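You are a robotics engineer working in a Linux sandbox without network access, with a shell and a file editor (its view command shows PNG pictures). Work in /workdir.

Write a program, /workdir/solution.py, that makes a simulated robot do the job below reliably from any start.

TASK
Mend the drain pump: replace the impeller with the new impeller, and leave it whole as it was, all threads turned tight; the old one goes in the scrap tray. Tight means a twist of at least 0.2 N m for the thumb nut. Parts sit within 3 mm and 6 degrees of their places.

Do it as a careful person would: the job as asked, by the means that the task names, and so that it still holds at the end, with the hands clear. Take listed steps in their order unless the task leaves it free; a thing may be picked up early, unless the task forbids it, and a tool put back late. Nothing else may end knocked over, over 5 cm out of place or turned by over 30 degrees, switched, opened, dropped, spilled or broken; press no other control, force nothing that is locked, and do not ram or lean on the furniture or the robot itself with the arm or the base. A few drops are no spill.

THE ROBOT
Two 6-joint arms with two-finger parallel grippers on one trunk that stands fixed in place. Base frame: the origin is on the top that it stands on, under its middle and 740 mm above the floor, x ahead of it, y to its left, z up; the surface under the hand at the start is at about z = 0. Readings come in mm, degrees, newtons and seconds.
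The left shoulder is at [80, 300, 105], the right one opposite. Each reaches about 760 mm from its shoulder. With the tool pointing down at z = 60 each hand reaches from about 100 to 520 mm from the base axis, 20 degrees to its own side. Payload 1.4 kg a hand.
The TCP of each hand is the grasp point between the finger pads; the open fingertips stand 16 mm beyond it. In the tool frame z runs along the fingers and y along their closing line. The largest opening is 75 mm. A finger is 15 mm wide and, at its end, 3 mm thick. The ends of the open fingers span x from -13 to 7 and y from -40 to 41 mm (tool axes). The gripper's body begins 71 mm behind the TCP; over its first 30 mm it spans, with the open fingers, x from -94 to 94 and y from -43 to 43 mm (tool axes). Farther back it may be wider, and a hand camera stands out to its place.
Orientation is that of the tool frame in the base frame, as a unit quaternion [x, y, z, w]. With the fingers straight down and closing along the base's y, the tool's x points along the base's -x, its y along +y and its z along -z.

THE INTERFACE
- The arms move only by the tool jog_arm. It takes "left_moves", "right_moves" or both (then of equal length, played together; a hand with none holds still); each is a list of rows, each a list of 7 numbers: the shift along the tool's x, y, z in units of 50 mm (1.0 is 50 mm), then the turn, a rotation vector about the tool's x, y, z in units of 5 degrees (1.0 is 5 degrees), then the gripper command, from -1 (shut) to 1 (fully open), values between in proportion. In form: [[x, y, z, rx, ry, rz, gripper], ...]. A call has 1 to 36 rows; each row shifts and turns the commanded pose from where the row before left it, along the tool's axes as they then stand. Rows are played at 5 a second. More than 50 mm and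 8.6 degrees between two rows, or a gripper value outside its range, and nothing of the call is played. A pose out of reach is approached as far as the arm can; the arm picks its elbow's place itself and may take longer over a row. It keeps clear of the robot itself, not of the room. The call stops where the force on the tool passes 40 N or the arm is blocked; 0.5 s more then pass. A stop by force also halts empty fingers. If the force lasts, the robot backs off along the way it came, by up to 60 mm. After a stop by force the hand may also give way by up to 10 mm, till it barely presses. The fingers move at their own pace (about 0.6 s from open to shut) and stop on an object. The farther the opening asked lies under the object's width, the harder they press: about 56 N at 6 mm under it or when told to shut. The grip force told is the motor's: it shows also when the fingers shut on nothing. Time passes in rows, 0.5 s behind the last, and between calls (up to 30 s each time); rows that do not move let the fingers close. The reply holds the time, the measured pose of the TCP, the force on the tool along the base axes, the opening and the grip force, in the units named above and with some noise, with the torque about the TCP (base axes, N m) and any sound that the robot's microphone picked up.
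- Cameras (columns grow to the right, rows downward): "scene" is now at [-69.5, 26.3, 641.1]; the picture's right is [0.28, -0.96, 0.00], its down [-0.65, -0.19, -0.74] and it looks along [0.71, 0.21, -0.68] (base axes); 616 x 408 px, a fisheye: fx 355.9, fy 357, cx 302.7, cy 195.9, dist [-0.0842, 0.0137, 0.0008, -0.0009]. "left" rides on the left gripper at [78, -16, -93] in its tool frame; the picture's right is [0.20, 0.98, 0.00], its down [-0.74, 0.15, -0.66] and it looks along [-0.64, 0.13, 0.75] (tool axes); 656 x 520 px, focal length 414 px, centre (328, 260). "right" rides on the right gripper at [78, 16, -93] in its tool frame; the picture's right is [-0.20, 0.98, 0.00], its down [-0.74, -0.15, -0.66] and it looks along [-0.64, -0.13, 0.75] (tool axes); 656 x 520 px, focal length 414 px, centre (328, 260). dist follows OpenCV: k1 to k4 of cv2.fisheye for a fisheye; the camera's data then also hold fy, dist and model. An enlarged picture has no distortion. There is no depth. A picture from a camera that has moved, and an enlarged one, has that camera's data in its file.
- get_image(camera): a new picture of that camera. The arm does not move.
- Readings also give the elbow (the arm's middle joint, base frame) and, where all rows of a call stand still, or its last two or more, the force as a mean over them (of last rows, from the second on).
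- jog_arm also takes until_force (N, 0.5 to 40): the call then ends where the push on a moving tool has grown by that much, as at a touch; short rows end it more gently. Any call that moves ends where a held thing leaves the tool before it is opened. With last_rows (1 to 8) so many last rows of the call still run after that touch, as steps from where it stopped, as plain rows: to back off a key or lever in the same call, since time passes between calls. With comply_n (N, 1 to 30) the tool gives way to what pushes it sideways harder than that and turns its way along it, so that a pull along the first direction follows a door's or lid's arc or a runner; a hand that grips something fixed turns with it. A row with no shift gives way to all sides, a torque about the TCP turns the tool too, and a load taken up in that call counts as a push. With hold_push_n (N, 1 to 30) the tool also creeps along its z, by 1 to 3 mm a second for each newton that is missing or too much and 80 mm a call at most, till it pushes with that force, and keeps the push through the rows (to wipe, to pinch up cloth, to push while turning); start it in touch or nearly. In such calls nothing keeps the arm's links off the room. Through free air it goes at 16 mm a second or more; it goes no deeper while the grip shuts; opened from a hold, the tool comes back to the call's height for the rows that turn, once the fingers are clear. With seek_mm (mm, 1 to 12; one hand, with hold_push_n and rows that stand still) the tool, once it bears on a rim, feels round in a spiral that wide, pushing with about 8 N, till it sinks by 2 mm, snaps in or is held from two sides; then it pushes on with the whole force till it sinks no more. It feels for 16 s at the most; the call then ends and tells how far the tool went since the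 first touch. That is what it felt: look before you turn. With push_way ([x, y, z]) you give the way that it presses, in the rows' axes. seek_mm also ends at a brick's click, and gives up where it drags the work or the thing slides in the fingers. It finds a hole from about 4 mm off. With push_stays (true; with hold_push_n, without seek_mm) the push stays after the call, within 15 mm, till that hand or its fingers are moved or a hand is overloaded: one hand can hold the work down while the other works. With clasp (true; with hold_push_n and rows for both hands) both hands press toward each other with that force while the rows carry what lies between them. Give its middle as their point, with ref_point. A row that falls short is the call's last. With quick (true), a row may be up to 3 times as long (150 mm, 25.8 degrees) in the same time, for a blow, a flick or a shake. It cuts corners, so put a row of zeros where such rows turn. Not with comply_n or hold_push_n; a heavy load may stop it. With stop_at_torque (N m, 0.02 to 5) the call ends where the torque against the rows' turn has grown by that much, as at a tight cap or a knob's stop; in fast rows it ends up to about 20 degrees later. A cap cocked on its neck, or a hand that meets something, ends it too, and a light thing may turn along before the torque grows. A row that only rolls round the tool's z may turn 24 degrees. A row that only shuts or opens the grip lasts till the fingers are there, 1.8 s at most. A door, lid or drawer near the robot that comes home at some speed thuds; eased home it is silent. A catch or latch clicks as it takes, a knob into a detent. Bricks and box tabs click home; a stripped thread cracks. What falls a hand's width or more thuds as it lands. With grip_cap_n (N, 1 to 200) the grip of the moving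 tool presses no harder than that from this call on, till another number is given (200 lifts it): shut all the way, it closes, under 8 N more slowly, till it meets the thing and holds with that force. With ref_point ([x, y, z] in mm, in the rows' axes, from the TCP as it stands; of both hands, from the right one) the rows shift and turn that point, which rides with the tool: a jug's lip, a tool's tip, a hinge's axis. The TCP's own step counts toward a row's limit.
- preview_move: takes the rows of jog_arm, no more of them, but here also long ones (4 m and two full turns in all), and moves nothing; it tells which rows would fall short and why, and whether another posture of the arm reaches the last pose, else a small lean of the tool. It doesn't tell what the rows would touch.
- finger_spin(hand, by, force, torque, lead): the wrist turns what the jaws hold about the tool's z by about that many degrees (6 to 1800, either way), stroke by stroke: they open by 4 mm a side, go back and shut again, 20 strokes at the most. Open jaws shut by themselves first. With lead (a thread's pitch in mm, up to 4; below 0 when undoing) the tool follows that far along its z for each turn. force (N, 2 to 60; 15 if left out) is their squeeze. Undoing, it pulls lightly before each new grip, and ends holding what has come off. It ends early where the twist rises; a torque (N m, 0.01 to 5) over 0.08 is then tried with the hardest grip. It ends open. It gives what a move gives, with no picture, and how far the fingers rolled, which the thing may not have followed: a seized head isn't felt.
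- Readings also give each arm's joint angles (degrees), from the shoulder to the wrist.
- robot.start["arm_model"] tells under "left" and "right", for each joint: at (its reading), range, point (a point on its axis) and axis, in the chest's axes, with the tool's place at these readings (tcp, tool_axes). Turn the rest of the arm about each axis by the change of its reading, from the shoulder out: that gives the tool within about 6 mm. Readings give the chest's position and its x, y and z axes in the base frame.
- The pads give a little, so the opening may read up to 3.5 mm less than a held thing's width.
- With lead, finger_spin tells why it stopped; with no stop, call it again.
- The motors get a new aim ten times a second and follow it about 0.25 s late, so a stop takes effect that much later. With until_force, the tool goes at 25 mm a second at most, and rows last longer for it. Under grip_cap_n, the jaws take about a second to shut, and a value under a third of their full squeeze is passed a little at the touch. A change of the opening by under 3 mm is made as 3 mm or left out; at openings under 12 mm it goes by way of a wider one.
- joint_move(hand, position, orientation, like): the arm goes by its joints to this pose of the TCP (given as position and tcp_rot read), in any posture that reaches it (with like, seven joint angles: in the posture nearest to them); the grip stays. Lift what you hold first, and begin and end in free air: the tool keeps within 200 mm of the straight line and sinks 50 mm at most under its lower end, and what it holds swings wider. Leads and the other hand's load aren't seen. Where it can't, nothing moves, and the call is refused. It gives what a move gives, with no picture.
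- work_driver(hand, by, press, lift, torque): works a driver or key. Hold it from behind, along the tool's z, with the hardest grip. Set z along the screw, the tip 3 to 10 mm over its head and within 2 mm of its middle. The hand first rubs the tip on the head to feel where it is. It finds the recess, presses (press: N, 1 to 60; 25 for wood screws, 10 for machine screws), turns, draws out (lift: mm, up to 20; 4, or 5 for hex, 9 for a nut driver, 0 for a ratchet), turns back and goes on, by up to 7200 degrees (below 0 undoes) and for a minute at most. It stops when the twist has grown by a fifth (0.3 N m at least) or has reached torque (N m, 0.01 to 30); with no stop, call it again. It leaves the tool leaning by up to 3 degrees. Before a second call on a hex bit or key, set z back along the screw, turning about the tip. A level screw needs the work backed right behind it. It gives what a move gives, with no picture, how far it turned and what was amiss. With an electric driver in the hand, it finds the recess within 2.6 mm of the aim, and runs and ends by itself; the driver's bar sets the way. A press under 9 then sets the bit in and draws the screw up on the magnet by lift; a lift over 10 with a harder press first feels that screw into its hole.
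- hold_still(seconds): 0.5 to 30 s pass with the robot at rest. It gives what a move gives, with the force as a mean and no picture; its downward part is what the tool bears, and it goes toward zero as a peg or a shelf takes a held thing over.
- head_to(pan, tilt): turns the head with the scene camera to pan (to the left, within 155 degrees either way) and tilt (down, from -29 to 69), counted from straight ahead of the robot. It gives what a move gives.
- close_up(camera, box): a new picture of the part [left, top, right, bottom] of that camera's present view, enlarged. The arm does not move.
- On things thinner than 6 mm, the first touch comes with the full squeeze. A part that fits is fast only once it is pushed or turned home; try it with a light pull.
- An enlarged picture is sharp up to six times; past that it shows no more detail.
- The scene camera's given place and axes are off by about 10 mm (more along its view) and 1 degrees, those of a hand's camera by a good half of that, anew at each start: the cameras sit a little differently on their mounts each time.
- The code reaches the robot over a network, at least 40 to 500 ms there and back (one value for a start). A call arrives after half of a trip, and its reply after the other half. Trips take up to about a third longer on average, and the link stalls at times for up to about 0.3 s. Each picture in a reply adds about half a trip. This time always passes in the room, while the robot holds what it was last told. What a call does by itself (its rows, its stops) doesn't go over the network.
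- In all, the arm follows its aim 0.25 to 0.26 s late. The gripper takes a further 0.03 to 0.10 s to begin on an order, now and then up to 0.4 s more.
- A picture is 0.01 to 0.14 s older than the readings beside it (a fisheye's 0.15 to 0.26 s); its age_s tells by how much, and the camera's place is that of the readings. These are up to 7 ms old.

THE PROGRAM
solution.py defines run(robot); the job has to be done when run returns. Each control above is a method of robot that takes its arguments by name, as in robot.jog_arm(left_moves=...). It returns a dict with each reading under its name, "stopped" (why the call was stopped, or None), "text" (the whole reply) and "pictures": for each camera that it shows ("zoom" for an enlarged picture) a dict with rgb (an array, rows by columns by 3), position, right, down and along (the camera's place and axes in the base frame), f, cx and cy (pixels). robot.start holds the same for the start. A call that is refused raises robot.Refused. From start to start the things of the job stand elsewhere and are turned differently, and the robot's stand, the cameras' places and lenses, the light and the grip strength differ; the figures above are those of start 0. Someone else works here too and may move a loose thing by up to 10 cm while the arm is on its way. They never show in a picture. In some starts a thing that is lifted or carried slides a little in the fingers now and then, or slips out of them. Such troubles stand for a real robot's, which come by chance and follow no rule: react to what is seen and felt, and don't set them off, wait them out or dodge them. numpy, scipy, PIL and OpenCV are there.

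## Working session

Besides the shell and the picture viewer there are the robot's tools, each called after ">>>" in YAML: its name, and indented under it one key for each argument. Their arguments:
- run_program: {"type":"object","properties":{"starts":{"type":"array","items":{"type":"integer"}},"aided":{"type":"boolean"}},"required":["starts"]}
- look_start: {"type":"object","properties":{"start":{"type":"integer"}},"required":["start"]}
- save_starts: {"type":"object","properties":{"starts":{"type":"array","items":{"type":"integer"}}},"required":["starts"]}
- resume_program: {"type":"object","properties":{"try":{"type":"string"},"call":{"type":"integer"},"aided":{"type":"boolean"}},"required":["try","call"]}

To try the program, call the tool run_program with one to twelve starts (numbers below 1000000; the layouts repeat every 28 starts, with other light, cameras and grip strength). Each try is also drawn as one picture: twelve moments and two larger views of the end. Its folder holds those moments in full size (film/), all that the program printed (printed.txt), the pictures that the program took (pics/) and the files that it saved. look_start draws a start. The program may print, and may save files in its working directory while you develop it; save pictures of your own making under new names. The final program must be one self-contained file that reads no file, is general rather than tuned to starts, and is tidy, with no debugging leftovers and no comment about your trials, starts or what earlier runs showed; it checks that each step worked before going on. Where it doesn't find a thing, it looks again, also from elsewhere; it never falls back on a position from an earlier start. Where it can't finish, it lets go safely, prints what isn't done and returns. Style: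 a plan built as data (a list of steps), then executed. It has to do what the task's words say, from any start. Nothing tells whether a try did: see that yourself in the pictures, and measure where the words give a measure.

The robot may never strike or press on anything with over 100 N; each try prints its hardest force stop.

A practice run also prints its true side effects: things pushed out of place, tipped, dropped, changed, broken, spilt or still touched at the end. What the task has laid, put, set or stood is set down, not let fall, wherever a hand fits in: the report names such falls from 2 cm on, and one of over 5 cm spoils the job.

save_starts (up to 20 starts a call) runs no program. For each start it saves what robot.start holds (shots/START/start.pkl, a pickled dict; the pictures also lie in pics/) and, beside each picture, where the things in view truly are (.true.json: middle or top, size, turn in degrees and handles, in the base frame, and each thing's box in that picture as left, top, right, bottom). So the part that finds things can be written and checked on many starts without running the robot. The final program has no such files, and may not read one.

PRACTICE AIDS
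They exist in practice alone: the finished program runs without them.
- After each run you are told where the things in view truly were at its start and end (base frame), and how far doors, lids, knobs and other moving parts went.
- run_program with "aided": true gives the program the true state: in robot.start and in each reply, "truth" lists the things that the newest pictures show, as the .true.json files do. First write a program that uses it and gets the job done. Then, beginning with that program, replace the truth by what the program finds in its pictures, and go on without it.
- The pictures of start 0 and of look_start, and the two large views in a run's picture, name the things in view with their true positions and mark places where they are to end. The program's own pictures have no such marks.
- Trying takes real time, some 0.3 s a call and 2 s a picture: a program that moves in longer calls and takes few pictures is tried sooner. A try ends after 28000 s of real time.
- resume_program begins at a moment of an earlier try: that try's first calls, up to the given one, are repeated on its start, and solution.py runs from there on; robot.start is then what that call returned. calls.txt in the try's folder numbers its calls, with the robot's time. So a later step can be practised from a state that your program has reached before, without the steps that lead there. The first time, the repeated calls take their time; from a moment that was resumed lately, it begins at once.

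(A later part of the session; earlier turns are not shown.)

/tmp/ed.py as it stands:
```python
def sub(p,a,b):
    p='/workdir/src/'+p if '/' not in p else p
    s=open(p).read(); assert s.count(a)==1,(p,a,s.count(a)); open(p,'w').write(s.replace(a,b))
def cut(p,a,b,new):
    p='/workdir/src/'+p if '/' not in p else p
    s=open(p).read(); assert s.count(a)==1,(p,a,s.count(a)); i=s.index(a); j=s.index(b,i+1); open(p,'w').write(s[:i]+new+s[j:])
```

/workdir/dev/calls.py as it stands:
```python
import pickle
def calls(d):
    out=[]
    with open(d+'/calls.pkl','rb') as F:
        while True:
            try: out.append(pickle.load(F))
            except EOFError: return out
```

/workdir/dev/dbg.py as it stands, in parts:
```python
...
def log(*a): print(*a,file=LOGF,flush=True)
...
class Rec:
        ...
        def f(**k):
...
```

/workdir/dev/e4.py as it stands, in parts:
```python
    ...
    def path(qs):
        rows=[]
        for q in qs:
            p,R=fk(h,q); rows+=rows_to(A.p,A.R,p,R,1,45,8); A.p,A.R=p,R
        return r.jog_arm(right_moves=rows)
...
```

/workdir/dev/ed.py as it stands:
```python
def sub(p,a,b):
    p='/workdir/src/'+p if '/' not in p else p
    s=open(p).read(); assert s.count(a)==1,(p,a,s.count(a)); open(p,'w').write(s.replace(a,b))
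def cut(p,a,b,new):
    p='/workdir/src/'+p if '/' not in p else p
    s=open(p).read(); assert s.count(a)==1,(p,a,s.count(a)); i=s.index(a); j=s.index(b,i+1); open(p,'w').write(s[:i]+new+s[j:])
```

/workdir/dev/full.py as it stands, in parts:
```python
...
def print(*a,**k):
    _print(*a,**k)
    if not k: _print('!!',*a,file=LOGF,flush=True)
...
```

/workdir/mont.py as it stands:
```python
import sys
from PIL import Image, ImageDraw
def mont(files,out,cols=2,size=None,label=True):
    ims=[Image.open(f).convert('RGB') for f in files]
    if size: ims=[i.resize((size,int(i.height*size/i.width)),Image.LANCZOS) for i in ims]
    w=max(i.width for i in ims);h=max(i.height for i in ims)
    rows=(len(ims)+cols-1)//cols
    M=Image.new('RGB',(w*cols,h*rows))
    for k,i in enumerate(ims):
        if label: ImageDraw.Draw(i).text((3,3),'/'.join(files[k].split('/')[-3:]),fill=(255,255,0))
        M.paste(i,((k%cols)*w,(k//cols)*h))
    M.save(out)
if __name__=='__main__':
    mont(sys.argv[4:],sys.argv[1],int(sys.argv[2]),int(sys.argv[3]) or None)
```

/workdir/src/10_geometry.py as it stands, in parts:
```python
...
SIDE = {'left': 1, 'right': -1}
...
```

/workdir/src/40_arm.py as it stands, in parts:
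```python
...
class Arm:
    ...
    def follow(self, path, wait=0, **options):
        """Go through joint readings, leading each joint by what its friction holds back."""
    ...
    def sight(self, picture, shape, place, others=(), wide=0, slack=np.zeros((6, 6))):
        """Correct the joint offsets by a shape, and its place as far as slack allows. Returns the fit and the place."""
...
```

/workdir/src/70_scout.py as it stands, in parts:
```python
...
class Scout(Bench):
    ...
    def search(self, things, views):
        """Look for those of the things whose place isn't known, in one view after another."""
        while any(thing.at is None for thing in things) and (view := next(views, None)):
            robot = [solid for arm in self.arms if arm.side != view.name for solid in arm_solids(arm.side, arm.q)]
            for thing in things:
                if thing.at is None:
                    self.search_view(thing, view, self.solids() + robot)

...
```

```bash
cd /workdir
for d in runs/027_start0 runs/027_start1 runs/027_start3; do echo "#### $d"; grep -n -B14 -A22 "not where it was" $d/log.txt | grep -v get_image | cut -c1-210 | head -48; done
```

```text
#### runs/027_start0
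1322-  > check_seat left second thumb nut 
1324-   fit 608.1 sight score 0.74 n 284 moved [-0.8   0.38  0.03  0.01  0.05  0.24] sd [0.24 0.34 0.36 0.15 0.1  0.2 ] 0.4s
1325-   fit 608.2 measure score 0.55 n 121 moved [ 0.3   0.24 -0.1  -0.06  0.04  0.  ] sd [0.21 0.26 0.35 0.29 0.29 0.01] 0.1s
1326-  < seat True 5.1 [([250.0, 96.0, 132.0], -101.0), ([250.0, 4.0, 138.0], -28.0)]
1327-  > choose_strokes second thumb nut
1328-  < choose_strokes ['left', 5, np.float64(-73.30727357035485), np.float64(136.69272642964515)]
1329-  > come_down left second thumb nut 
1330-#609 t973.3 jog_ar l n2 [244.7, 1.6, 174.5] F [-4.1, 8.6, -6.2] [-0.14, 0.01, -0.07] w 42.0 0.0 
1331-  > check_seat left second thumb nut 
1333-   fit 610.1 sight score 0.74 n 275 moved [-1.76 -0.54 -0.05  0.    0.3  -0.08] sd [0.24 0.32 0.4  0.16 0.11 0.21] 2.3s
1334-   fit 610.2 measure score 0.50 n 110 moved [ 0.22 -0.26 -0.03  0.04  0.05 -0.  ] sd [0.26 0.22 0.42 0.29 0.3  0.01] 0.1s
1335-  < seat False 5.1 [([250.0, 96.0, 132.0], -101.0), ([250.0, 4.0, 138.0], -28.0)]
1336:!! run down second thumb nut: the second thumb nut is not where it was
1337-  > recover
1338-  > withdraw left
1339-  > withdraw right
1340-#611 t978.8 jog_ar l n9 [116.8, 119.3, 167.7] F [2.4, -3.0, 4.1] [0.12, 0.1, -0.07] w 42.0 0.1 
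1342-  > check_seat left second thumb nut 
1344-   fit 613.1 sight score 0.83 n 402 moved [ 2.42  1.54  3.59  0.4  -0.11 -0.62] sd [0.31 0.37 0.46 0.21 0.15 0.22] 2.0s
1345-   fit 613.2 measure score 0.00 n 0 moved [0. 0. 0. 0. 0. 0.] sd [0.3  0.3  2.   0.3  0.3  0.01] 0.0s
1346-  < seat False 3.0 [([250.0, 96.0, 132.0], -101.0), ([250.0, 4.0, 138.0], -28.0)]
1347-#614 t987.6 jog_ar l n26 [155.1, 464.3, 149.1] F [2.7, 1.2, 2.2] [-0.06, 0.08, 0.12] w 42.0 0.1 
1348-#615 t995.2 jog_ar r n34 [293.7, -154.1, 134.4] F [-3.2, -2.0, -3.8] [0.0, -0.03, -0.02] w 31.8 0.0 
1350-  > check_seat right second thumb nut 
1352-   fit 617.1 sight score 0.75 n 377 moved [-1.74  2.35  2.08  0.61 -0.29  0.  ] sd [0.79 0.21 0.35 0.17 0.3  0.22] 2.1s
1353-   fit 617.2 measure score 0.83 n 44 moved [-0.   -0.01  1.72 -0.   -0.   -0.  ] sd [0.3  0.26 0.34 0.3  0.3  0.01] 0.0s
1354-  < seat True 4.72 [([250.0, 96.0, 132.0], -101.0), ([250.0, 4.0, 138.0], -28.0)]
1355-  > choose_strokes second thumb nut
1356-  < choose_strokes ['left', 5, np.float64(-73.30727357035485), np.float64(136.69272642964515)]
1357-  > come_down left second thumb nut 
1358-#618 t1006.4 jog_ar r n36 [154.5, -466.1, 148.6] F [2.5, -3.3, 3.0] [0.11, -0.02, 0.11] w 31.8 0.0 
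--
1395-  > check_seat left second thumb nut 
1397-   fit 637.1 sight score 0.67 n 361 moved [-0.87  0.21  0.06  0.03  0.03 -0.03] sd [0.4  0.13 0.44 0.13 0.15 0.14] 0.4s
1398-   fit 637.2 measure score 0.63 n 128 moved [ 0.33  0.4  -0.91 -0.06  0.1  -0.  ] sd [0.25 0.19 0.36 0.29 0.29 0.01] 0.1s
1399-  < seat True 2.6 [([250.0, 96.0, 132.0], -101.0), ([250.0, 4.0, 137.0], -88.0)]
1400-#638 t1045.7 jog_ar l n1 [245.3, -5.4, 150.9] F [4.6, -6.6, 4.2] [0.03, 0.14, 0.02] w 42.3 0.0 
1401-#639 t1047.0 jog_ar l n1 [247.4, -4.7, 151.3] F [2.5, -5.3, 2.7] [0.2, 0.06, -0.03] w 24.3 50.6 
1402-#640 t1049.7 jog_ar l n10 [250.6, 0.2, 149.7] F [-0.3, 1.8, -0.6] [-0.38, 0.04, 0.1] w 24.3 50.6 {'quick': True, 'stop_at_torque': 0.35}
1403-#641 t1053.3 jog_ar l n13 [245.6, -6.2, 151.8] F [5.0, -6.3, 2.8] [-0.04, -0.07, -0.08] w 42.3 0.1 {'quick': True}
1404-  > check_seat left second thumb nut 
1406-   fit 642.1 sight score 0.66 n 362 moved [-0.5  -0.11 -0.56 -0.3  -0.17  0.26] sd [0.36 0.13 0.42 0.12 0.14 0.14] 0.4s
1407-   fit 642.2 measure score 0.46 n 124 moved [ 0.29  0.39 -1.16 -0.07  0.08 -0.  ] sd [0.27 0.2  0.39 0.29 0.3  0.01] 0.1s
1408-  < seat False 2.6 [([250.0, 96.0, 132.0], -101.0), ([250.0, 4.0, 137.0], 62.0)]
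1409:!! run down second thumb nut: the second thumb nut is not where it was
1410-  > recover
1411-  > withdraw left
1412-#643 t1055.6 jog_ar l n3 [248.6, -9.7, 173.9] F [0.4, -2.3, 0.8] [0.09, -0.02, 0.01] w 42.3 0.1 
#### runs/027_start1
811-   fit 395.1 sight score 0.81 n 191 moved [-1.92 -2.77  0.09 -0.33  0.17 -0.05] sd [0.44 0.19 0.51 0.12 0.17 0.15] 0.3s
812-   fit 395.2 measure score 0.85 n 264 moved [-0.17  0.1  -0.64 -0.08 -0.1   0.44] sd [0.25 0.14 0.28 0.25 0.22 0.21] 0.1s
813-  < seat True -0.64 [([250.0, 44.0, 80.0], -90.0)]
814-   BELIEF [('pump', [255.4, 52.1, 0.0], -90), ('scrap tra', [258.5, -118.3, 0.0], -104), ('leaflet', [443.8, 63.9, 0.0], -79), ('new impel', [255.4, 52.1, 64.3], -90), ('old impel', [259.3, -118.0, 4.0], -1
815-   offsets [array([ 1.81, -1.64,  0.93, -2.67,  3.75,  1.43]), array([ 0.36,  0.18, -0.79, -0.97,  2.14,  1.31])]
816-   TRUTH [('seal ring', [249.0, 50.0, 63.0], -90.0, 0), ('pump volute', [250.0, 44.0, 80.0], -90.0, 0), ('lint chamber', [219.0, 335.0, 17.0], 35.0, 0), ('new impeller', [250.0, 50.0, 76.0], -89.0, 0), ('th
817-==== STEP 13 fit lint chamber at call 395 t722.6 wall 1056
818-  > choose_grasp lint chamber  
819-  < choose_grasp ['left', (array([-8.,  0., 26.]), 180)]
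820-  > come_down left lint chamber 
821-#396 t726.8 jog_ar l n11 [330.5, 162.1, 214.9] F [2.3, -3.1, 3.8] [0.06, 0.08, -0.09] w 74.7 0.1 
822-#397 t729.7 jog_ar l n10 [254.2, 266.7, 78.3] F [0.6, -2.0, 0.5] [-0.05, -0.07, 0.0] w 74.7 0.2 
824-   fit 398.1 sight score 0.05 n 447 moved [ 6.93 28.35  4.58  0.03 -0.87 -3.35] sd [1.94 1.61 2.32 0.93 0.77 0.68] 1.1s
825:!! fit lint chamber: the lint chamber is not where it was
826-  > recover
827-  > withdraw left
828-  > withdraw right
829-#399 t735.1 jog_ar l n14 [152.1, 463.9, 147.4] F [-2.9, -3.9, -4.8] [0.07, -0.04, -0.05] w 74.7 0.1 
830-#400 t739.2 jog_ar r n15 [370.0, -244.2, 211.0] F [-1.6, -1.4, -0.9] [0.0, 0.14, 0.01] w 31.8 0.0 
831-#401 t742.8 jog_ar r n13 [160.6, 79.2, 166.4] F [1.4, -1.0, -0.4] [-0.12, 0.05, 0.09] w 31.8 0.1 
833-  > search_view lint chamber right 
834-#403 close_up {'camera': 'right', 'box': [279, 66, 556, 342]}
835-   fit 403.1 examine score 0.93 n 138 moved [-5.3  24.23  5.58  0.21 -0.53 58.06] sd [3.69 2.48 2.27 1.1  0.68 0.75] 1.2s
836-   fit 403.1 examine score 0.80 n 376 moved [-8.36 -5.35  5.8   0.04 -0.66  0.07] sd [1.51 1.   0.91 0.5  0.27 0.27] 1.1s
837-  > choose_grasp lint chamber  
838-  < choose_grasp ['left', (array([-6.,  0., 26.]), 180)]
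839-  > come_down left lint chamber 
840-#404 t749.8 jog_ar r n13 [370.1, -244.0, 210.2] F [5.5, 2.6, 4.0] [-0.04, -0.09, -0.03] w 31.8 0.0 
841-#405 t753.8 jog_ar r n15 [157.1, -464.5, 151.5] F [3.9, -2.1, 3.2] [-0.07, 0.08, 0.02] w 31.8 0.0 
842-#406 t756.5 jog_ar l n9 [230.1, 342.9, 79.4] F [2.2, 1.7, 2.9] [-0.04, 0.07, -0.06] w 74.7 0.1 
844-   fit 407.1 sight score 0.87 n 391 moved [-12.93  -4.79  -1.49   1.1    0.11   0.35] sd [0.35 0.17 0.37 0.4  0.31 0.12] 1.0s
845-#408 t759.3 jog_ar l n2 [223.6, 332.1, 56.4] F [2.9, 2.8, 2.2] [-0.07, 0.07, -0.04] w 74.7 0.1 
847-   fit 409.1 sight score 0.84 n 484 moved [ 0.1   0.31 -0.58  0.06 -0.17 -0.01] sd [0.25 0.12 0.23 0.26 0.18 0.1 ] 1.1s
#### runs/027_start3
1443-  > check_seat left second thumb nut 
1445-   fit 663.1 sight score 0.68 n 591 moved [-2.04  3.26 -0.64  0.31  0.15  0.16] sd [0.19 0.17 0.2  0.11 0.09 0.17] 0.6s
1446-   fit 663.2 measure score 0.71 n 127 moved [ 0.44  0.15 -1.15 -0.    0.09 -0.  ] sd [0.18 0.26 0.26 0.29 0.29 0.01] 0.1s
1447-  < seat True 5.1 [([250.0, 96.0, 132.0], -67.0), ([250.0, 4.0, 138.0], -30.0)]
1448-#664 t894.9 jog_ar l n1 [251.3, 15.1, 151.8] F [-0.6, -1.1, 2.6] [0.0, 0.16, -0.02] w 41.5 0.1 
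1449-#665 t895.9 jog_ar l n1 [252.7, 14.5, 151.7] F [-1.8, 0.0, 1.1] [0.02, -0.05, 0.04] w 24.5 53.4 
1450-#666 t897.9 jog_ar l n7 [258.2, 18.6, 150.7] F [-7.1, 5.4, -0.4] [-0.04, -0.09, 0.09] w 24.5 53.0 {'quick': True, 'stop_at_torque': 0.35}
1451-#667 t900.6 jog_ar l n10 [249.1, 16.6, 151.1] F [-0.7, 0.2, 0.0] [0.01, -0.01, -0.07] w 42.3 0.1 {'quick': True}
1452-  > check_seat left second thumb nut 
1454-   fit 668.1 sight score 0.67 n 604 moved [ 0.45  0.61 -0.1   0.1  -0.21  0.1 ] sd [0.18 0.16 0.21 0.11 0.09 0.16] 0.6s
1455-   fit 668.2 measure score 0.46 n 131 moved [ 0.28  0.12 -0.19 -0.    0.05 -0.  ] sd [0.2  0.27 0.24 0.28 0.29 0.01] 0.1s
1456-  < seat False 5.1 [([250.0, 96.0, 132.0], -67.0), ([250.0, 4.0, 138.0], -179.0)]
1457:!! run down second thumb nut: the second thumb nut is not where it was
1458-  > recover
1459-  > withdraw left
1460-#669 t902.4 jog_ar l n2 [252.2, 12.9, 169.3] F [-3.0, 5.6, -4.1] [-0.06, -0.07, 0.02] w 42.3 0.0 
1461-  > withdraw right
1462-#670 t903.9 jog_ar l n4 [205.6, 47.0, 187.0] F [1.2, -3.7, 2.2] [0.06, -0.09, 0.03] w 42.3 0.1 
1463-#671 t905.5 jog_ar l n5 [114.0, 98.4, 137.5] F [2.1, -3.3, 3.0] [0.12, -0.03, 0.08] w 42.3 0.1 
1465-  > check_seat left second thumb nut 
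1467-   fit 673.1 sight score 0.76 n 401 moved [ 1.13  1.07 -0.25  0.06 -0.07 -0.52] sd [0.23 0.36 0.31 0.24 0.13 0.27] 2.1s
1468-   fit 673.2 measure score 0.00 n 0 moved [0. 0. 0. 0. 0. 0.] sd [0.3  0.3  2.   0.3  0.3  0.01] 0.0s
1469-  < seat False 3.0 [([250.0, 96.0, 132.0], -67.0), ([250.0, 4.0, 138.0], -179.0)]
1470-#674 t911.2 jog_ar l n13 [230.9, 263.2, 141.9] F [4.2, -1.9, 3.5] [0.1, -0.05, 0.0] w 42.3 0.0 
1471-#675 t914.6 jog_ar l n14 [154.8, 462.3, 147.7] F [1.6, -1.4, -3.2] [-0.01, 0.13, 0.0] w 42.3 0.1 
1472-#676 t922.0 jog_ar r n34 [297.1, -157.0, 138.8] F [-2.7, -1.7, -0.9] [-0.13, 0.03, -0.08] w 31.8 0.0 
1474-  > check_seat right second thumb nut 
1476-   fit 678.1 sight score 0.74 n 301 moved [ 0.24 -1.61 -5.17 -0.65 -0.47  0.03] sd [0.9  0.37 0.43 0.18 0.31 0.27] 2.2s
1477-   fit 678.2 measure score 0.61 n 46 moved [ 0.01 -0.03 -1.33  0.01 -0.    0.  ] sd [0.3  0.27 0.4  0.3  0.3  0.01] 0.0s
1478-  < seat True 1.67 [([250.0, 96.0, 132.0], -67.0), ([250.0, 4.0, 138.0], -179.0)]
1479-  > choose_strokes second thumb nut
```

View /workdir/runs/027_start0/film.png

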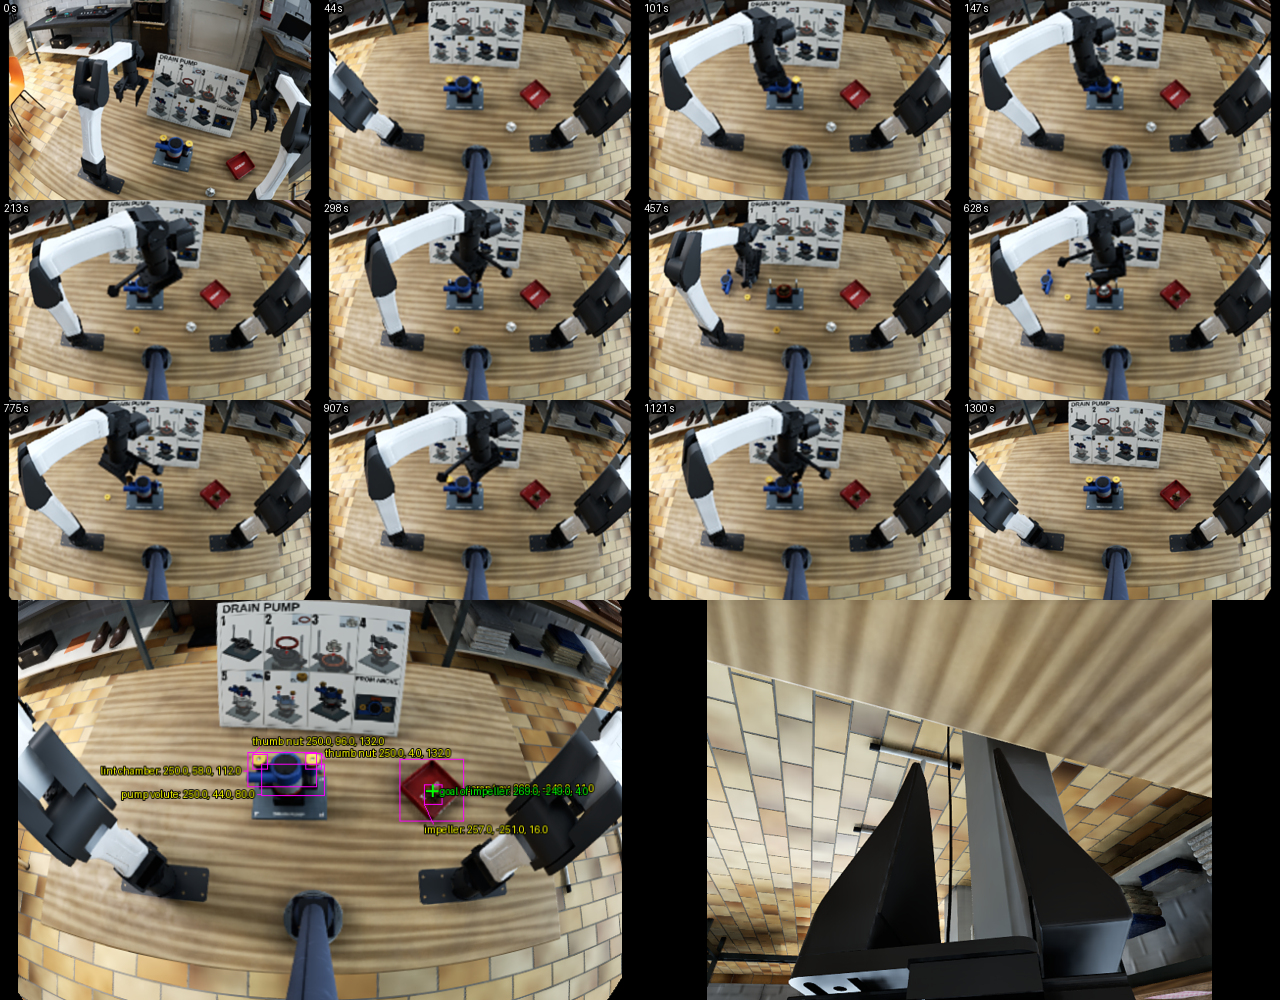

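```bash
cd /workdir; python mont.py /tmp/s.png 3 0 runs/027_start0/fit0610_1.jpg runs/027_start0/fit0610_2.jpg runs/027_start0/fit0642_2.jpg runs/027_start0/fit0642_1.jpg runs/027_start3/fit0668_1.jpg runs/027_start3/fit0668_2.jpg; for d in runs/027_*; do echo $d; awk '/^==== STEP/{printf "\n%s: ",$3} /< seat/{printf "%s ",$4}' $d/log.txt; done
```

```text
runs/027_start0

0: 
1: 
2: 
3: 
4: 0.53 0.4 -0.23 0.15 0.67 1.22 1.73 2.32 2.86 3.43 4.01 4.61 5.13 
5: 
6: -0.72 -0.4 -0.8 0.33 0.97 1.54 2.19 2.76 3.4 3.91 4.43 5.05 5.6 
7: 
8: -0.17 0.02 0.32 
9: -0.64 -0.59 -0.33 
10: -0.27 -0.29 -0.32 
11: 0.04 
12: -0.76 
13: -0.9 
14: 5.45 6.29 6.31 4.71 3.66 3.13 2.56 1.86 1.43 0.8 0.22 -0.39 -0.94 -1.48 
15: 5.1 5.1 3.0 4.72 4.65 4.76 4.13 3.51 2.6 2.6 3.0 2.66 3.34 3.37 1.88 1.01 0.49 0.15 -0.36 -1.04 -1.7 -1.71 
16: -1.1 -0.75 -1.75 
17: 0.71 0.37 -1.12 
18: runs/027_start1

0: 
1: 
2: 
3: 
4: 0.34 0.19 -0.13 0.37 0.92 1.43 1.9 2.48 3.05 3.38 3.96 4.4 5.01 5.65 
5: 
6: -0.03 -0.16 0.01 0.34 0.67 1.17 1.58 1.98 2.33 2.77 3.18 3.59 4.07 4.48 4.85 5.26 5.69 
7: 
8: -0.19 -0.02 0.2 
9: -0.14 -0.15 -0.12 
10: -0.13 -0.13 -0.22 
11: 0.26 
12: -0.64 
13: 0.26 
14: 6.27 6.22 6.3 5.93 5.43 5.03 4.48 3.94 3.49 2.99 2.47 1.96 1.5 0.93 0.48 -0.41 
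15: 4.64 5.58 5.61 5.16 4.8 4.34 4.0 3.5 3.19 2.64 2.24 1.79 1.43 1.02 0.54 0.16 0.41 0.31 
16: 0.21 0.17 0.31 
17: 1.03 1.11 -0.11 
18: runs/027_start3

0: 
1: 
2: 
3: 
4: 0.03 0.26 -0.08 0.18 0.72 1.27 1.78 2.35 2.89 3.42 3.85 4.42 5.07 5.47 
5: 
6: -0.31 -0.14 -0.28 0.1 0.36 0.78 1.06 1.39 1.79 2.17 2.61 2.97 3.36 3.78 4.08 4.47 4.88 5.13 5.54 
7: 
8: 0.16 0.2 0.44 
9: -0.7 -0.38 -0.36 
10: -0.32 -0.04 -0.19 
11: -0.15 
12: -1.06 
13: 0.1 
14: 6.26 6.4 6.14 5.96 5.47 5.01 4.46 3.93 3.46 2.96 2.45 2.0 1.39 0.85 0.5 -0.11 
15: 6.18 6.2 6.24 5.1 5.1 3.0 1.67 5.36 5.84 4.85 4.37 3.82 3.15 2.82 2.33 1.92 1.36 0.91 0.72 0.18 -0.05 0.02 0.04 
16: 0.32 0.43 0.28 
17: 0.82 0.74 0.22 
18: 
```

View /tmp/s.png

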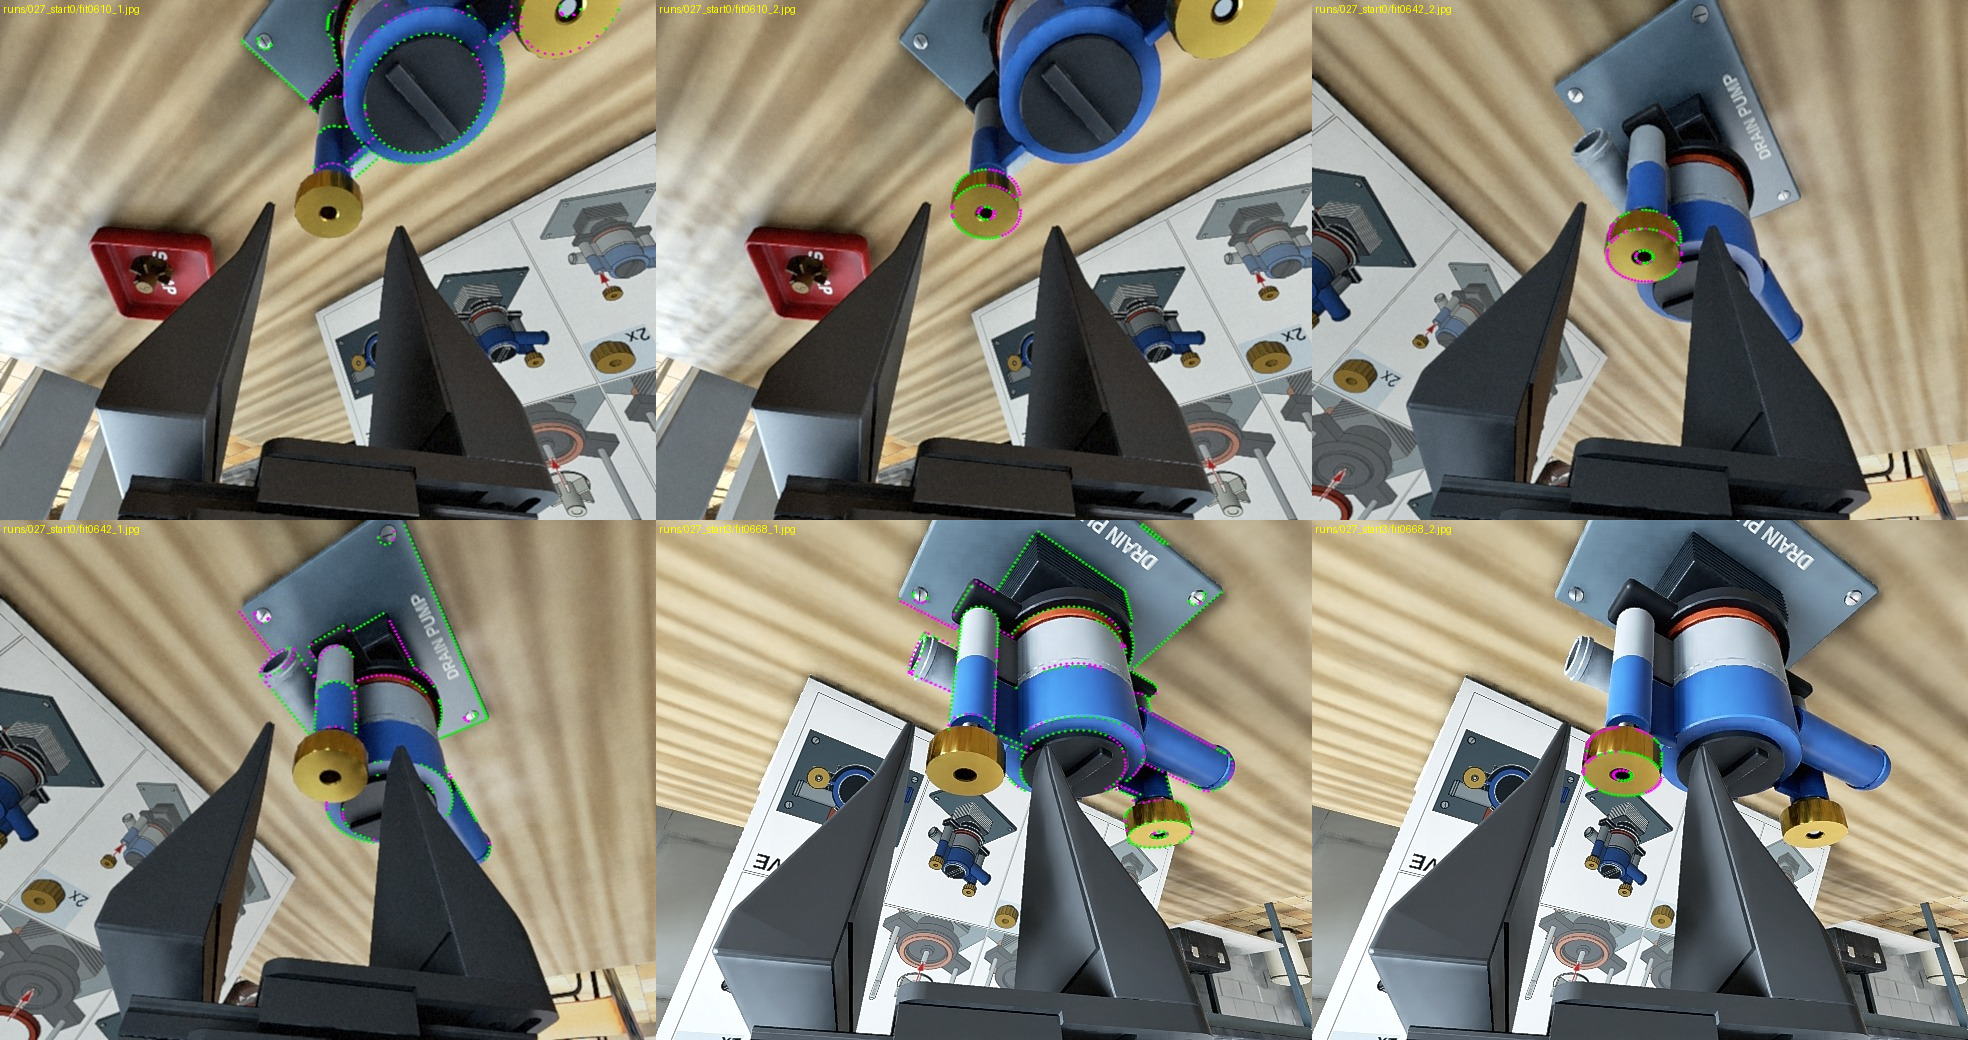

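```bash
cd /workdir; cat > dev/mates.py <<'E'
import sys,re
for d in sys.argv[1:]:
    print('##',d); on=False; line=''
    for l in open(d+'/log.txt'):
        if '> slip_on' in l: on=True; line=l.split()[2][:6]+': '
        elif on and '> line_up' in l: line+=' L'
        elif on and 'miss' in l:
            v=[float(x) for x in re.findall(r'-?\d+\.\d*',l)]; line+=f' ({v[0]:.1f},{v[1]:.1f},{v[2]:.0f}|{max(abs(v[3]),abs(v[4])):.0f})' if abs(v[5])<5 else f' ({v[0]:.1f},{v[1]:.1f},{v[2]:.0f})'
        elif on and ('> let_go' in l or '!!' in l): print(line,l[:60].strip() if '!!' in l else ''); on=False
E
python dev/mates.py runs/027_*; cat > dev/tight.py <<'E'
import sys,re,pickle; sys.path.insert(0,'/workdir/dev'); from calls import calls
import numpy as np
for d in sys.argv[1:]:
    L=open(d+'/log.txt').read(); st={int(a):int(b) for a,b in re.findall(r'==== STEP (\d+) .* at call (\d+)',L)}; C=calls(d)
    for s in (16,17):
        if s+1 not in st: continue
        line=''; was=None
        for n,name,k,e in C:
            if st[s]<n<=st[s+1] and name=='jog_arm':
                h='left' if 'left_moves' in k else 'right'
                if len(k[h+'_moves'])==1 and k.get('quick'):
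                    g=e[h+'_grip_force']>10
                    if g!=was: line+=f"\n   {'G%.0f'%e[h+'_grip_force'] if g else 'o  '} "; was=g
                    line+=f" {e[h+'_moment'][2]*100:3.0f}"
                elif len(k[h+'_moves'])>3: was=None
        print(d,s,line)
E
python dev/tight.py runs/027_*
```

```text
## runs/027_start0
new:  (2.6,0.8,87|1) L (-2.5,1.6,30|0) (-2.0,1.0,24|0) (-0.7,-1.1,20|0) (0.3,-0.8,18|0) (0.8,-0.1,18|0) (-1.9,-0.9,18|0) (-1.2,-1.0,18|0) (-0.3,-0.4,2|0) 
volute:  (0.5,-0.4,82|1) L (-0.3,-2.1,75|0) (-1.9,-0.0,76|0) (-1.0,-0.2,76|0) (0.4,-0.1,77|0) (1.3,1.0,73|1) L (-2.7,-2.7,77|1) (-0.1,0.7,78|0) (-0.3,0.5,-0|0) 
lint:  (-5.2,-2.3,53|0) L (1.0,-0.5,47|0) (0.5,0.1,47|0) (-1.2,-0.6,1|0) 
first:  (-5.1,-1.0,27) L (-2.6,1.6,25) (-1.0,0.1,20) (-0.5,0.1,18) (-0.3,-0.6,6) 
second:  (-0.7,1.0,23) L (-0.4,-0.4,18) (0.2,-1.0,10) L (-1.9,-2.9,14) (0.7,1.9,19) (0.8,1.5,19) (-0.3,0.1,15) (-0.1,0.1,10) L (-2.3,-3.3,15) (0.9,-1.5,20) (0.7,-1.2,19) (-0.1,-1.3,10) L (-1.9,0.3,15) (-0.9,1.1,18) (1.2,2.2,17) (0.8,1.9,17) (0.3,1.6,16) (0.4,1.6,10) L (-1.5,0.2,15) (2.1,1.3,20) (0.6,-0.1,17) (0.3,-0.6,17) (1.5,0.5,16) (2.7,0.9,3) 
## runs/027_start1
new:  (-2.3,3.3,88|1) L (-1.6,-0.3,28|0) (-1.1,-0.7,21|0) (0.7,0.4,19|1) (-0.1,-0.0,16|0) (0.1,0.4,2|1) 
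volute:  (-2.5,-3.7,83|0) L (-0.7,-0.8,80|0) (-1.0,-1.5,76|0) (-1.9,-1.0,76|0) (-1.0,-1.9,74|1) (0.7,-0.1,76|0) (0.9,-0.1,53|3) (0.1,0.1,-0|0) 
lint:  (-4.7,-2.7,51|1) L (1.0,-1.7,45|0) (-1.8,-0.5,46|0) (-1.7,-0.9,46|0) (-1.2,-1.1,47|0) (0.6,0.6,49|0) (-0.6,-0.4,1|0) 
first:  (-5.1,-2.6,25) L (-0.3,1.7,25) (-1.2,-1.5,17) (-2.9,-2.9,15) (-2.2,-1.9,16) (0.5,0.4,18) (0.9,0.8,14) L (-2.7,-2.1,16) (-0.8,-0.1,16) (-0.8,-0.2,17) (-0.3,-0.4,17) (0.0,-0.5,7) 
second:  (2.2,-2.0,23) L (0.7,-0.3,17) (0.7,-0.5,17) (0.8,-0.4,17) (0.8,0.1,17) (0.4,-0.1,17) (1.0,0.2,6) 
## runs/027_start3
new:  (1.7,0.7,88|0) L (-0.4,-2.6,26|0) (2.2,-0.3,19|1) (0.9,-0.2,18|0) (0.9,-0.1,15|0) (1.1,-1.6,15|0) (0.2,-1.1,17|0) (0.2,-0.6,17|0) (0.4,-0.3,1|0) 
volute:  (-2.1,-2.7,84|0) L (0.3,-1.5,83|0) (-0.6,-0.8,78|0) (-1.4,0.2,77|0) (0.1,0.9,76|0) (-1.2,-1.4,76|0) (-0.4,-0.8,77|0) (-0.9,-0.1,0|0) 
lint:  (-3.2,-4.4,51|1) L (-0.2,-2.9,48|0) (-1.9,0.2,46|0) (-0.1,0.1,46|0) (-0.5,-0.8,1|0) 
first:  (-4.3,-1.8,25) L (-1.8,0.8,23) (-0.2,-1.3,17) (0.2,-1.1,17) (0.8,-0.4,17) (-1.1,0.5,17) (-1.2,0.7,18) (-0.5,-1.6,13) L (-3.3,-4.0,16) (-1.8,-2.1,17) (-0.3,-0.8,18) (1.5,0.6,18) (-2.1,-2.6,18) (-0.9,-1.1,13) L (-2.3,-5.4,18) (0.1,-3.1,18) (0.3,-1.3,17) (0.2,-1.5,13) L (-3.8,-0.8,18) (-3.0,-0.5,18) (-2.0,0.8,18) (0.1,1.5,18) (0.1,0.6,6) 
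second:  (-1.5,0.3,20) L (0.8,0.2,13) (-0.7,-0.9,17) (-2.1,-1.2,17) (0.6,0.9,17) (-0.1,0.5,18) (1.9,0.9,5) 
runs/027_start0 16 
   o      6   9  11   8   9   9   5  13   6   9  10   8   8  11  12   6   9   8   8   8   7   8   8  11   8   8  10
   G50   47  48  58
runs/027_start0 17 
   o      9   6   8  10  10   9   4  10  11   3   9  10   4  11   7   9   9  10   7   6  11  10   8  13   9   8   4
   G53   55  30  34  59  65
runs/027_start1 16 
   o     10   5   9   7   8   9  11  12   7  13   9   9  10  10   8  13   7   7   7
   G53   39  45  49  48
runs/027_start1 17 
   o      8  10   7   8   9   6   8   6   9   9   4   7   7   6   5   4   6   5   6   5   3   5   6
   G52   41  59  47
runs/027_start3 16 
   o      7   9   6   4   9   8  11  13  10   5  12   9  12  10   9   8   8   5  -1
   G53   38  42  49  49
runs/027_start3 17 
   o      7   7   8   7  12   5   4   5   5   6   5   4   9   0   8   5   6   4   7   4   7   3   4
   G54   40  72  61
```

```bash
cd /workdir; grep -E "^   yaw|TRUTH" runs/020_start0/log.txt | sed -E "s/.*TRUTH \[\('thumb nut', \[250.0, 96.0, ([0-9.]+)\], ([-0-9.]+).*/<\2>/; s/ +yaw ([-0-9]+) lag ([-0-9.]+) M \[.* ([-0-9.]+) *\].*/\1:\3/" | tr '\n' ' '; echo; for d in runs/027_*; do echo $d; python - $d <<'E'
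import sys,re
s=None
for l in open(sys.argv[1]+'/log.txt'):
    if l.startswith('==== STEP'): s=int(l.split()[2]); print('\n',s,end=': ') if s in(4,6,14,15,16,17) else 0
    if '< seat' in l and s in(4,6,14,15,16,17):
        T=eval(l[l.index('[('):]) if '[(' in l else []; y=96 if s in(4,14,17) else 4
        print(*[f'{t[1]:.0f}' for t in T if abs(t[0][1]-y)<5],end=' ')
    if 'stopped in' in l: print('STOP',re.search(r'row (\d+)',l)[1],end=' ')
print()
E
done
```

```text
-55:0.11 -60:0.09 -65:0.12 <-91.0> -70:0.08 -75:0.08 -80:0.11 <-106.0> -85:0.08 -90:0.11 -95:0.1 <-121.0> -100:0.12 -105:0.07 -110:0.07 <-136.0> -115:0.11 -120:0.1 -125:0.05 <-151.0> -130:0.1 -135:0.11 -140:0.1 <-166.0> -145:0.14 -150:0.13 -155:0.12 <180.0> -160:0.15 -165:0.19 42:0.32 34:0.27 <157.0> 26:0.4 18:0.38 10:0.47 <145.0> 2:0.4 -6:0.46 -14:0.5 <126.0> -22:0.62 -30:0.71 -38:0.6 <109.0> -46:0.59 -54:0.43 -62:0.4 <104.0> -70:0.65 -78:0.71 -86:0.63 <94.0> -94:0.5 -102:0.46 
runs/027_start0

 4: -90 -90 -90 119 -31 -180 30 -120 91 -59 151 2 -147 
 6: -90 -90 -90 120 -29 -179 31 -120 90 -59 151 1 -150 
 14: -46 -46 -46 -46 104 -107 42 -168 -18 132 -78 72 -139 12 STOP 6 
 15: -28 -28 -28 -28 -28 -28 -28 122 -88 62 62 62 62 62 62 -148 2 152 -58 92 -118 34 STOP 4 
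 16: -29 -29 -29 
 17: -101 -101 -101 
runs/027_start1

 4: -90 -90 -90 103 -60 134 -31 163 -1 -167 28 -139 55 -111 
 6: -90 -90 -90 59 -151 -1 149 -62 88 -122 28 178 -32 118 -92 58 -152 
 14: 12 12 12 12 -170 9 -172 7 -175 3 -179 0 180 0 179 -1 STOP 4 
 15: -81 -81 -81 -81 128 -24 -174 35 -115 95 -56 154 4 -145 65 -85 126 -22 STOP 3 
 16: -52 -52 -52 
 17: -67 -67 -67 
runs/027_start3

 4: -90 -90 -90 104 -61 133 -32 163 -2 -168 28 -138 58 -108 
 6: -90 -90 -90 45 179 -44 90 -136 -2 134 -91 44 179 -47 88 -138 -3 130 -94 
 14: 16 16 16 16 -163 15 -166 14 -167 12 -166 14 -167 13 -168 10 STOP 5 
 15: -30 -30 -30 -30 -179 -179 -179 -179 -179 -179 33 -117 94 -56 154 5 -145 65 -86 125 -25 -174 38 STOP 3 
 16: 5 5 5 
 17: -67 -67 -67 
```

```bash
cd /workdir; cat > dev/servo.py <<'E'
import sys; sys.path.insert(0,'/workdir/dev'); from lib import *
from calls import calls
def load(p):
    out=[]
    with open(p,'rb') as F:
        while True:
            try: out.append(pickle.load(F))
            except EOFError: return out
if __name__=='__main__':
  for d in sys.argv[1:]:
    D=[f for f in load(d+'/follow.pkl') if f['who'] in('swing','line')]
    for side in SIDE:
        E=[f for f in D if f['side']==side]; print(d,side,len(E))
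        if len(E)<10: continue
        err=np.array([f['cmd']-f['q'] for f in E]); step=np.array([f['path'][-1]-(f['path'][-2] if len(f['path'])>1 else f['q0']) for f in E]); tot=np.array([f['q']-f['q0'] for f in E])
        for j in range(6):
            s=f' j{j}'
            for lo,hi in ((-99,-2),(-2,-.6),(-.6,-.15),(-.15,.15),(.15,.6),(.6,2),(2,99)):
                m=(step[:,j]>lo)&(step[:,j]<=hi); s+=f' | {np.median(err[m,j]):5.2f} {1.48*np.median(abs(err[m,j]-np.median(err[m,j]))):4.2f} n{m.sum():2d}' if m.sum()>1 else ' |               '
            print(s)
E
python dev/servo.py runs/027_start0 runs/027_start1 runs/027_start3
```

```text
runs/027_start0 left 122
 j0 | -0.32 0.17 n21 | -0.31 0.16 n 8 | -0.24 0.06 n 7 |  0.10 0.17 n45 |  0.35 0.07 n 9 |  0.30 0.19 n 8 |  0.32 0.24 n24
 j1 | -0.72 0.32 n11 | -0.59 0.36 n11 | -0.68 0.25 n18 | -0.24 0.50 n17 |  0.53 0.34 n25 |  0.65 0.29 n22 |  0.72 0.15 n18
 j2 | -0.74 0.45 n37 | -0.80 0.33 n19 | -0.95 0.29 n 4 |  0.09 0.18 n 3 |  0.86 0.53 n 5 |  0.50 0.28 n33 |  0.55 0.43 n21
 j3 | -0.94 0.50 n17 | -0.79 0.31 n27 | -0.51 0.28 n12 |  0.21 0.14 n 2 |  0.60 0.53 n12 |  0.73 0.33 n24 |  0.51 0.30 n28
 j4 |                | -0.51 0.16 n13 | -0.46 0.14 n22 |  0.01 0.24 n63 |  0.53 0.24 n14 |  0.51 0.15 n10 |               
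 j5 | -0.42 0.16 n27 | -0.41 0.24 n13 | -0.33 0.15 n 8 |  0.08 0.12 n51 |  0.36 0.13 n 5 |  0.49 0.10 n 6 |  0.50 0.15 n12
runs/027_start0 right 16
 j0 | -0.14 0.20 n 7 |                |                | -0.17 0.19 n 4 |                |                |  0.17 0.16 n 5
 j1 | -0.26 0.00 n 3 | -0.42 0.12 n 3 |                | -0.37 0.37 n 3 |  0.48 0.67 n 2 |  0.47 0.37 n 5 |               
 j2 | -1.01 0.01 n 2 | -0.65 0.47 n 6 |                |                |  0.33 0.14 n 2 |  0.17 0.12 n 2 |  0.23 0.16 n 4
 j3 |                | -0.51 0.23 n 2 | -0.55 0.00 n 2 |  0.13 0.17 n 8 |                |  0.63 0.02 n 2 |               
 j4 |                | -0.62 0.02 n 4 | -0.38 0.13 n 3 |  0.05 0.13 n 5 |                |  0.71 0.16 n 4 |               
 j5 | -0.52 0.12 n 4 | -0.29 0.27 n 3 |                | -0.30 0.36 n 5 |                |                |  0.80 0.10 n 4
runs/027_start1 left 95
 j0 | -0.19 0.18 n21 | -0.48 0.21 n 5 | -0.46 0.02 n 2 |  0.05 0.15 n38 |  0.29 0.07 n 4 |  0.13 0.23 n 4 |  0.31 0.23 n21
 j1 | -0.15 0.20 n 5 | -0.32 0.30 n 9 | -0.48 0.28 n18 |  0.13 0.39 n11 |  0.64 0.29 n18 |  0.85 0.21 n27 |  1.13 0.14 n 7
 j2 | -1.14 0.39 n20 | -1.17 0.40 n22 | -1.25 0.42 n 3 | -0.48 0.24 n 7 | -0.21 0.17 n 5 |  0.09 0.37 n26 |  0.05 0.43 n12
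 j3 | -0.19 0.21 n10 | -0.35 0.23 n29 | -0.50 0.20 n 5 |  0.33 0.20 n 8 |  0.47 0.07 n 8 |  0.59 0.17 n21 |  0.63 0.21 n14
 j4 |                | -0.43 0.24 n13 | -0.45 0.10 n11 |  0.04 0.23 n52 |  0.37 0.09 n 7 |  0.61 0.26 n 9 |  0.31 0.47 n 2
 j5 | -0.39 0.26 n16 | -0.42 0.44 n 9 | -0.37 0.07 n 5 |  0.10 0.22 n43 |                |  0.45 0.18 n 6 |  0.38 0.27 n15
runs/027_start1 right 35
 j0 | -0.47 0.23 n 8 | -0.49 0.14 n 2 |  0.03 0.13 n 2 |  0.05 0.19 n12 |                |                |  0.22 0.19 n 9
 j1 | -0.81 0.28 n 3 | -0.55 0.17 n 7 | -0.58 0.25 n 5 | -0.14 0.69 n 4 |  0.40 0.20 n 4 |  0.48 0.21 n10 |  0.69 0.12 n 2
 j2 | -0.44 0.38 n 6 | -0.32 0.30 n11 |                |                |                |  0.58 0.32 n 9 |  0.43 0.24 n 7
 j3 | -0.94 0.09 n 3 | -0.81 0.15 n 6 | -0.73 0.18 n 8 | -0.39 0.23 n 3 |  0.43 0.27 n 5 |  0.56 0.11 n 5 |  0.39 0.16 n 5
 j4 |                | -0.47 0.18 n 4 | -0.43 0.20 n 9 |  0.05 0.20 n15 |  0.28 0.16 n 2 |  0.35 0.17 n 5 |               
 j5 | -0.39 0.32 n 4 | -0.56 0.08 n 5 | -0.50 0.07 n 4 |  0.05 0.39 n13 |  0.07 0.22 n 2 |  0.66 0.44 n 2 |  0.61 0.11 n 5
runs/027_start3 left 104
 j0 | -0.27 0.19 n16 | -0.27 0.31 n 8 | -0.37 0.16 n 4 |  0.03 0.10 n42 |  0.33 0.31 n 8 |  0.20 0.19 n 8 |  0.29 0.21 n18
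 j1 | -0.65 0.14 n 7 | -0.58 0.37 n12 | -0.33 0.32 n20 | -0.03 0.37 n11 |  0.62 0.26 n19 |  0.69 0.37 n25 |  0.81 0.13 n10
 j2 | -0.78 0.27 n28 | -0.82 0.22 n21 | -0.74 0.17 n 4 | -0.41 0.78 n 5 |  0.42 0.11 n 2 |  0.43 0.22 n27 |  0.43 0.12 n17
 j3 | -0.70 0.22 n11 | -0.68 0.33 n28 | -0.45 0.19 n 6 | -0.04 0.48 n 5 |  0.32 0.21 n 8 |  0.26 0.28 n27 |  0.16 0.18 n19
 j4 |                | -0.60 0.15 n17 | -0.67 0.17 n16 |  0.00 0.27 n52 |  0.63 0.08 n10 |  0.66 0.14 n 9 |               
 j5 | -0.38 0.16 n28 | -0.33 0.26 n 6 | -0.35 0.13 n 6 |  0.09 0.14 n45 |  0.54 0.42 n 3 |  0.25 0.03 n 4 |  0.43 0.24 n12
runs/027_start3 right 26
 j0 | -0.05 0.21 n 5 | -0.42 0.19 n 4 |                | -0.06 0.17 n10 |                |                |  0.23 0.12 n 5
 j1 | -0.44 0.22 n 3 | -0.52 0.17 n 3 | -0.43 0.39 n 5 | -0.41 0.01 n 3 |  0.78 0.10 n 2 |  0.72 0.18 n 7 |  0.86 0.18 n 3
 j2 | -0.86 0.17 n 7 | -0.70 0.06 n 5 |                |                |                |  0.42 0.14 n 8 |  0.47 0.48 n 5
 j3 | -0.56 0.08 n 2 | -0.91 0.13 n 7 | -0.87 0.67 n 3 | -0.28 0.15 n 6 |                |  0.55 0.07 n 5 |  0.62 0.28 n 2
 j4 |                | -0.51 0.20 n 7 | -0.34 0.10 n 3 |  0.05 0.23 n11 |                |  0.75 0.18 n 3 |               
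 j5 | -0.28 0.22 n 7 | -0.28 0.10 n 3 |                |  0.06 0.13 n 9 |                |                |  0.36 0.22 n 4
```

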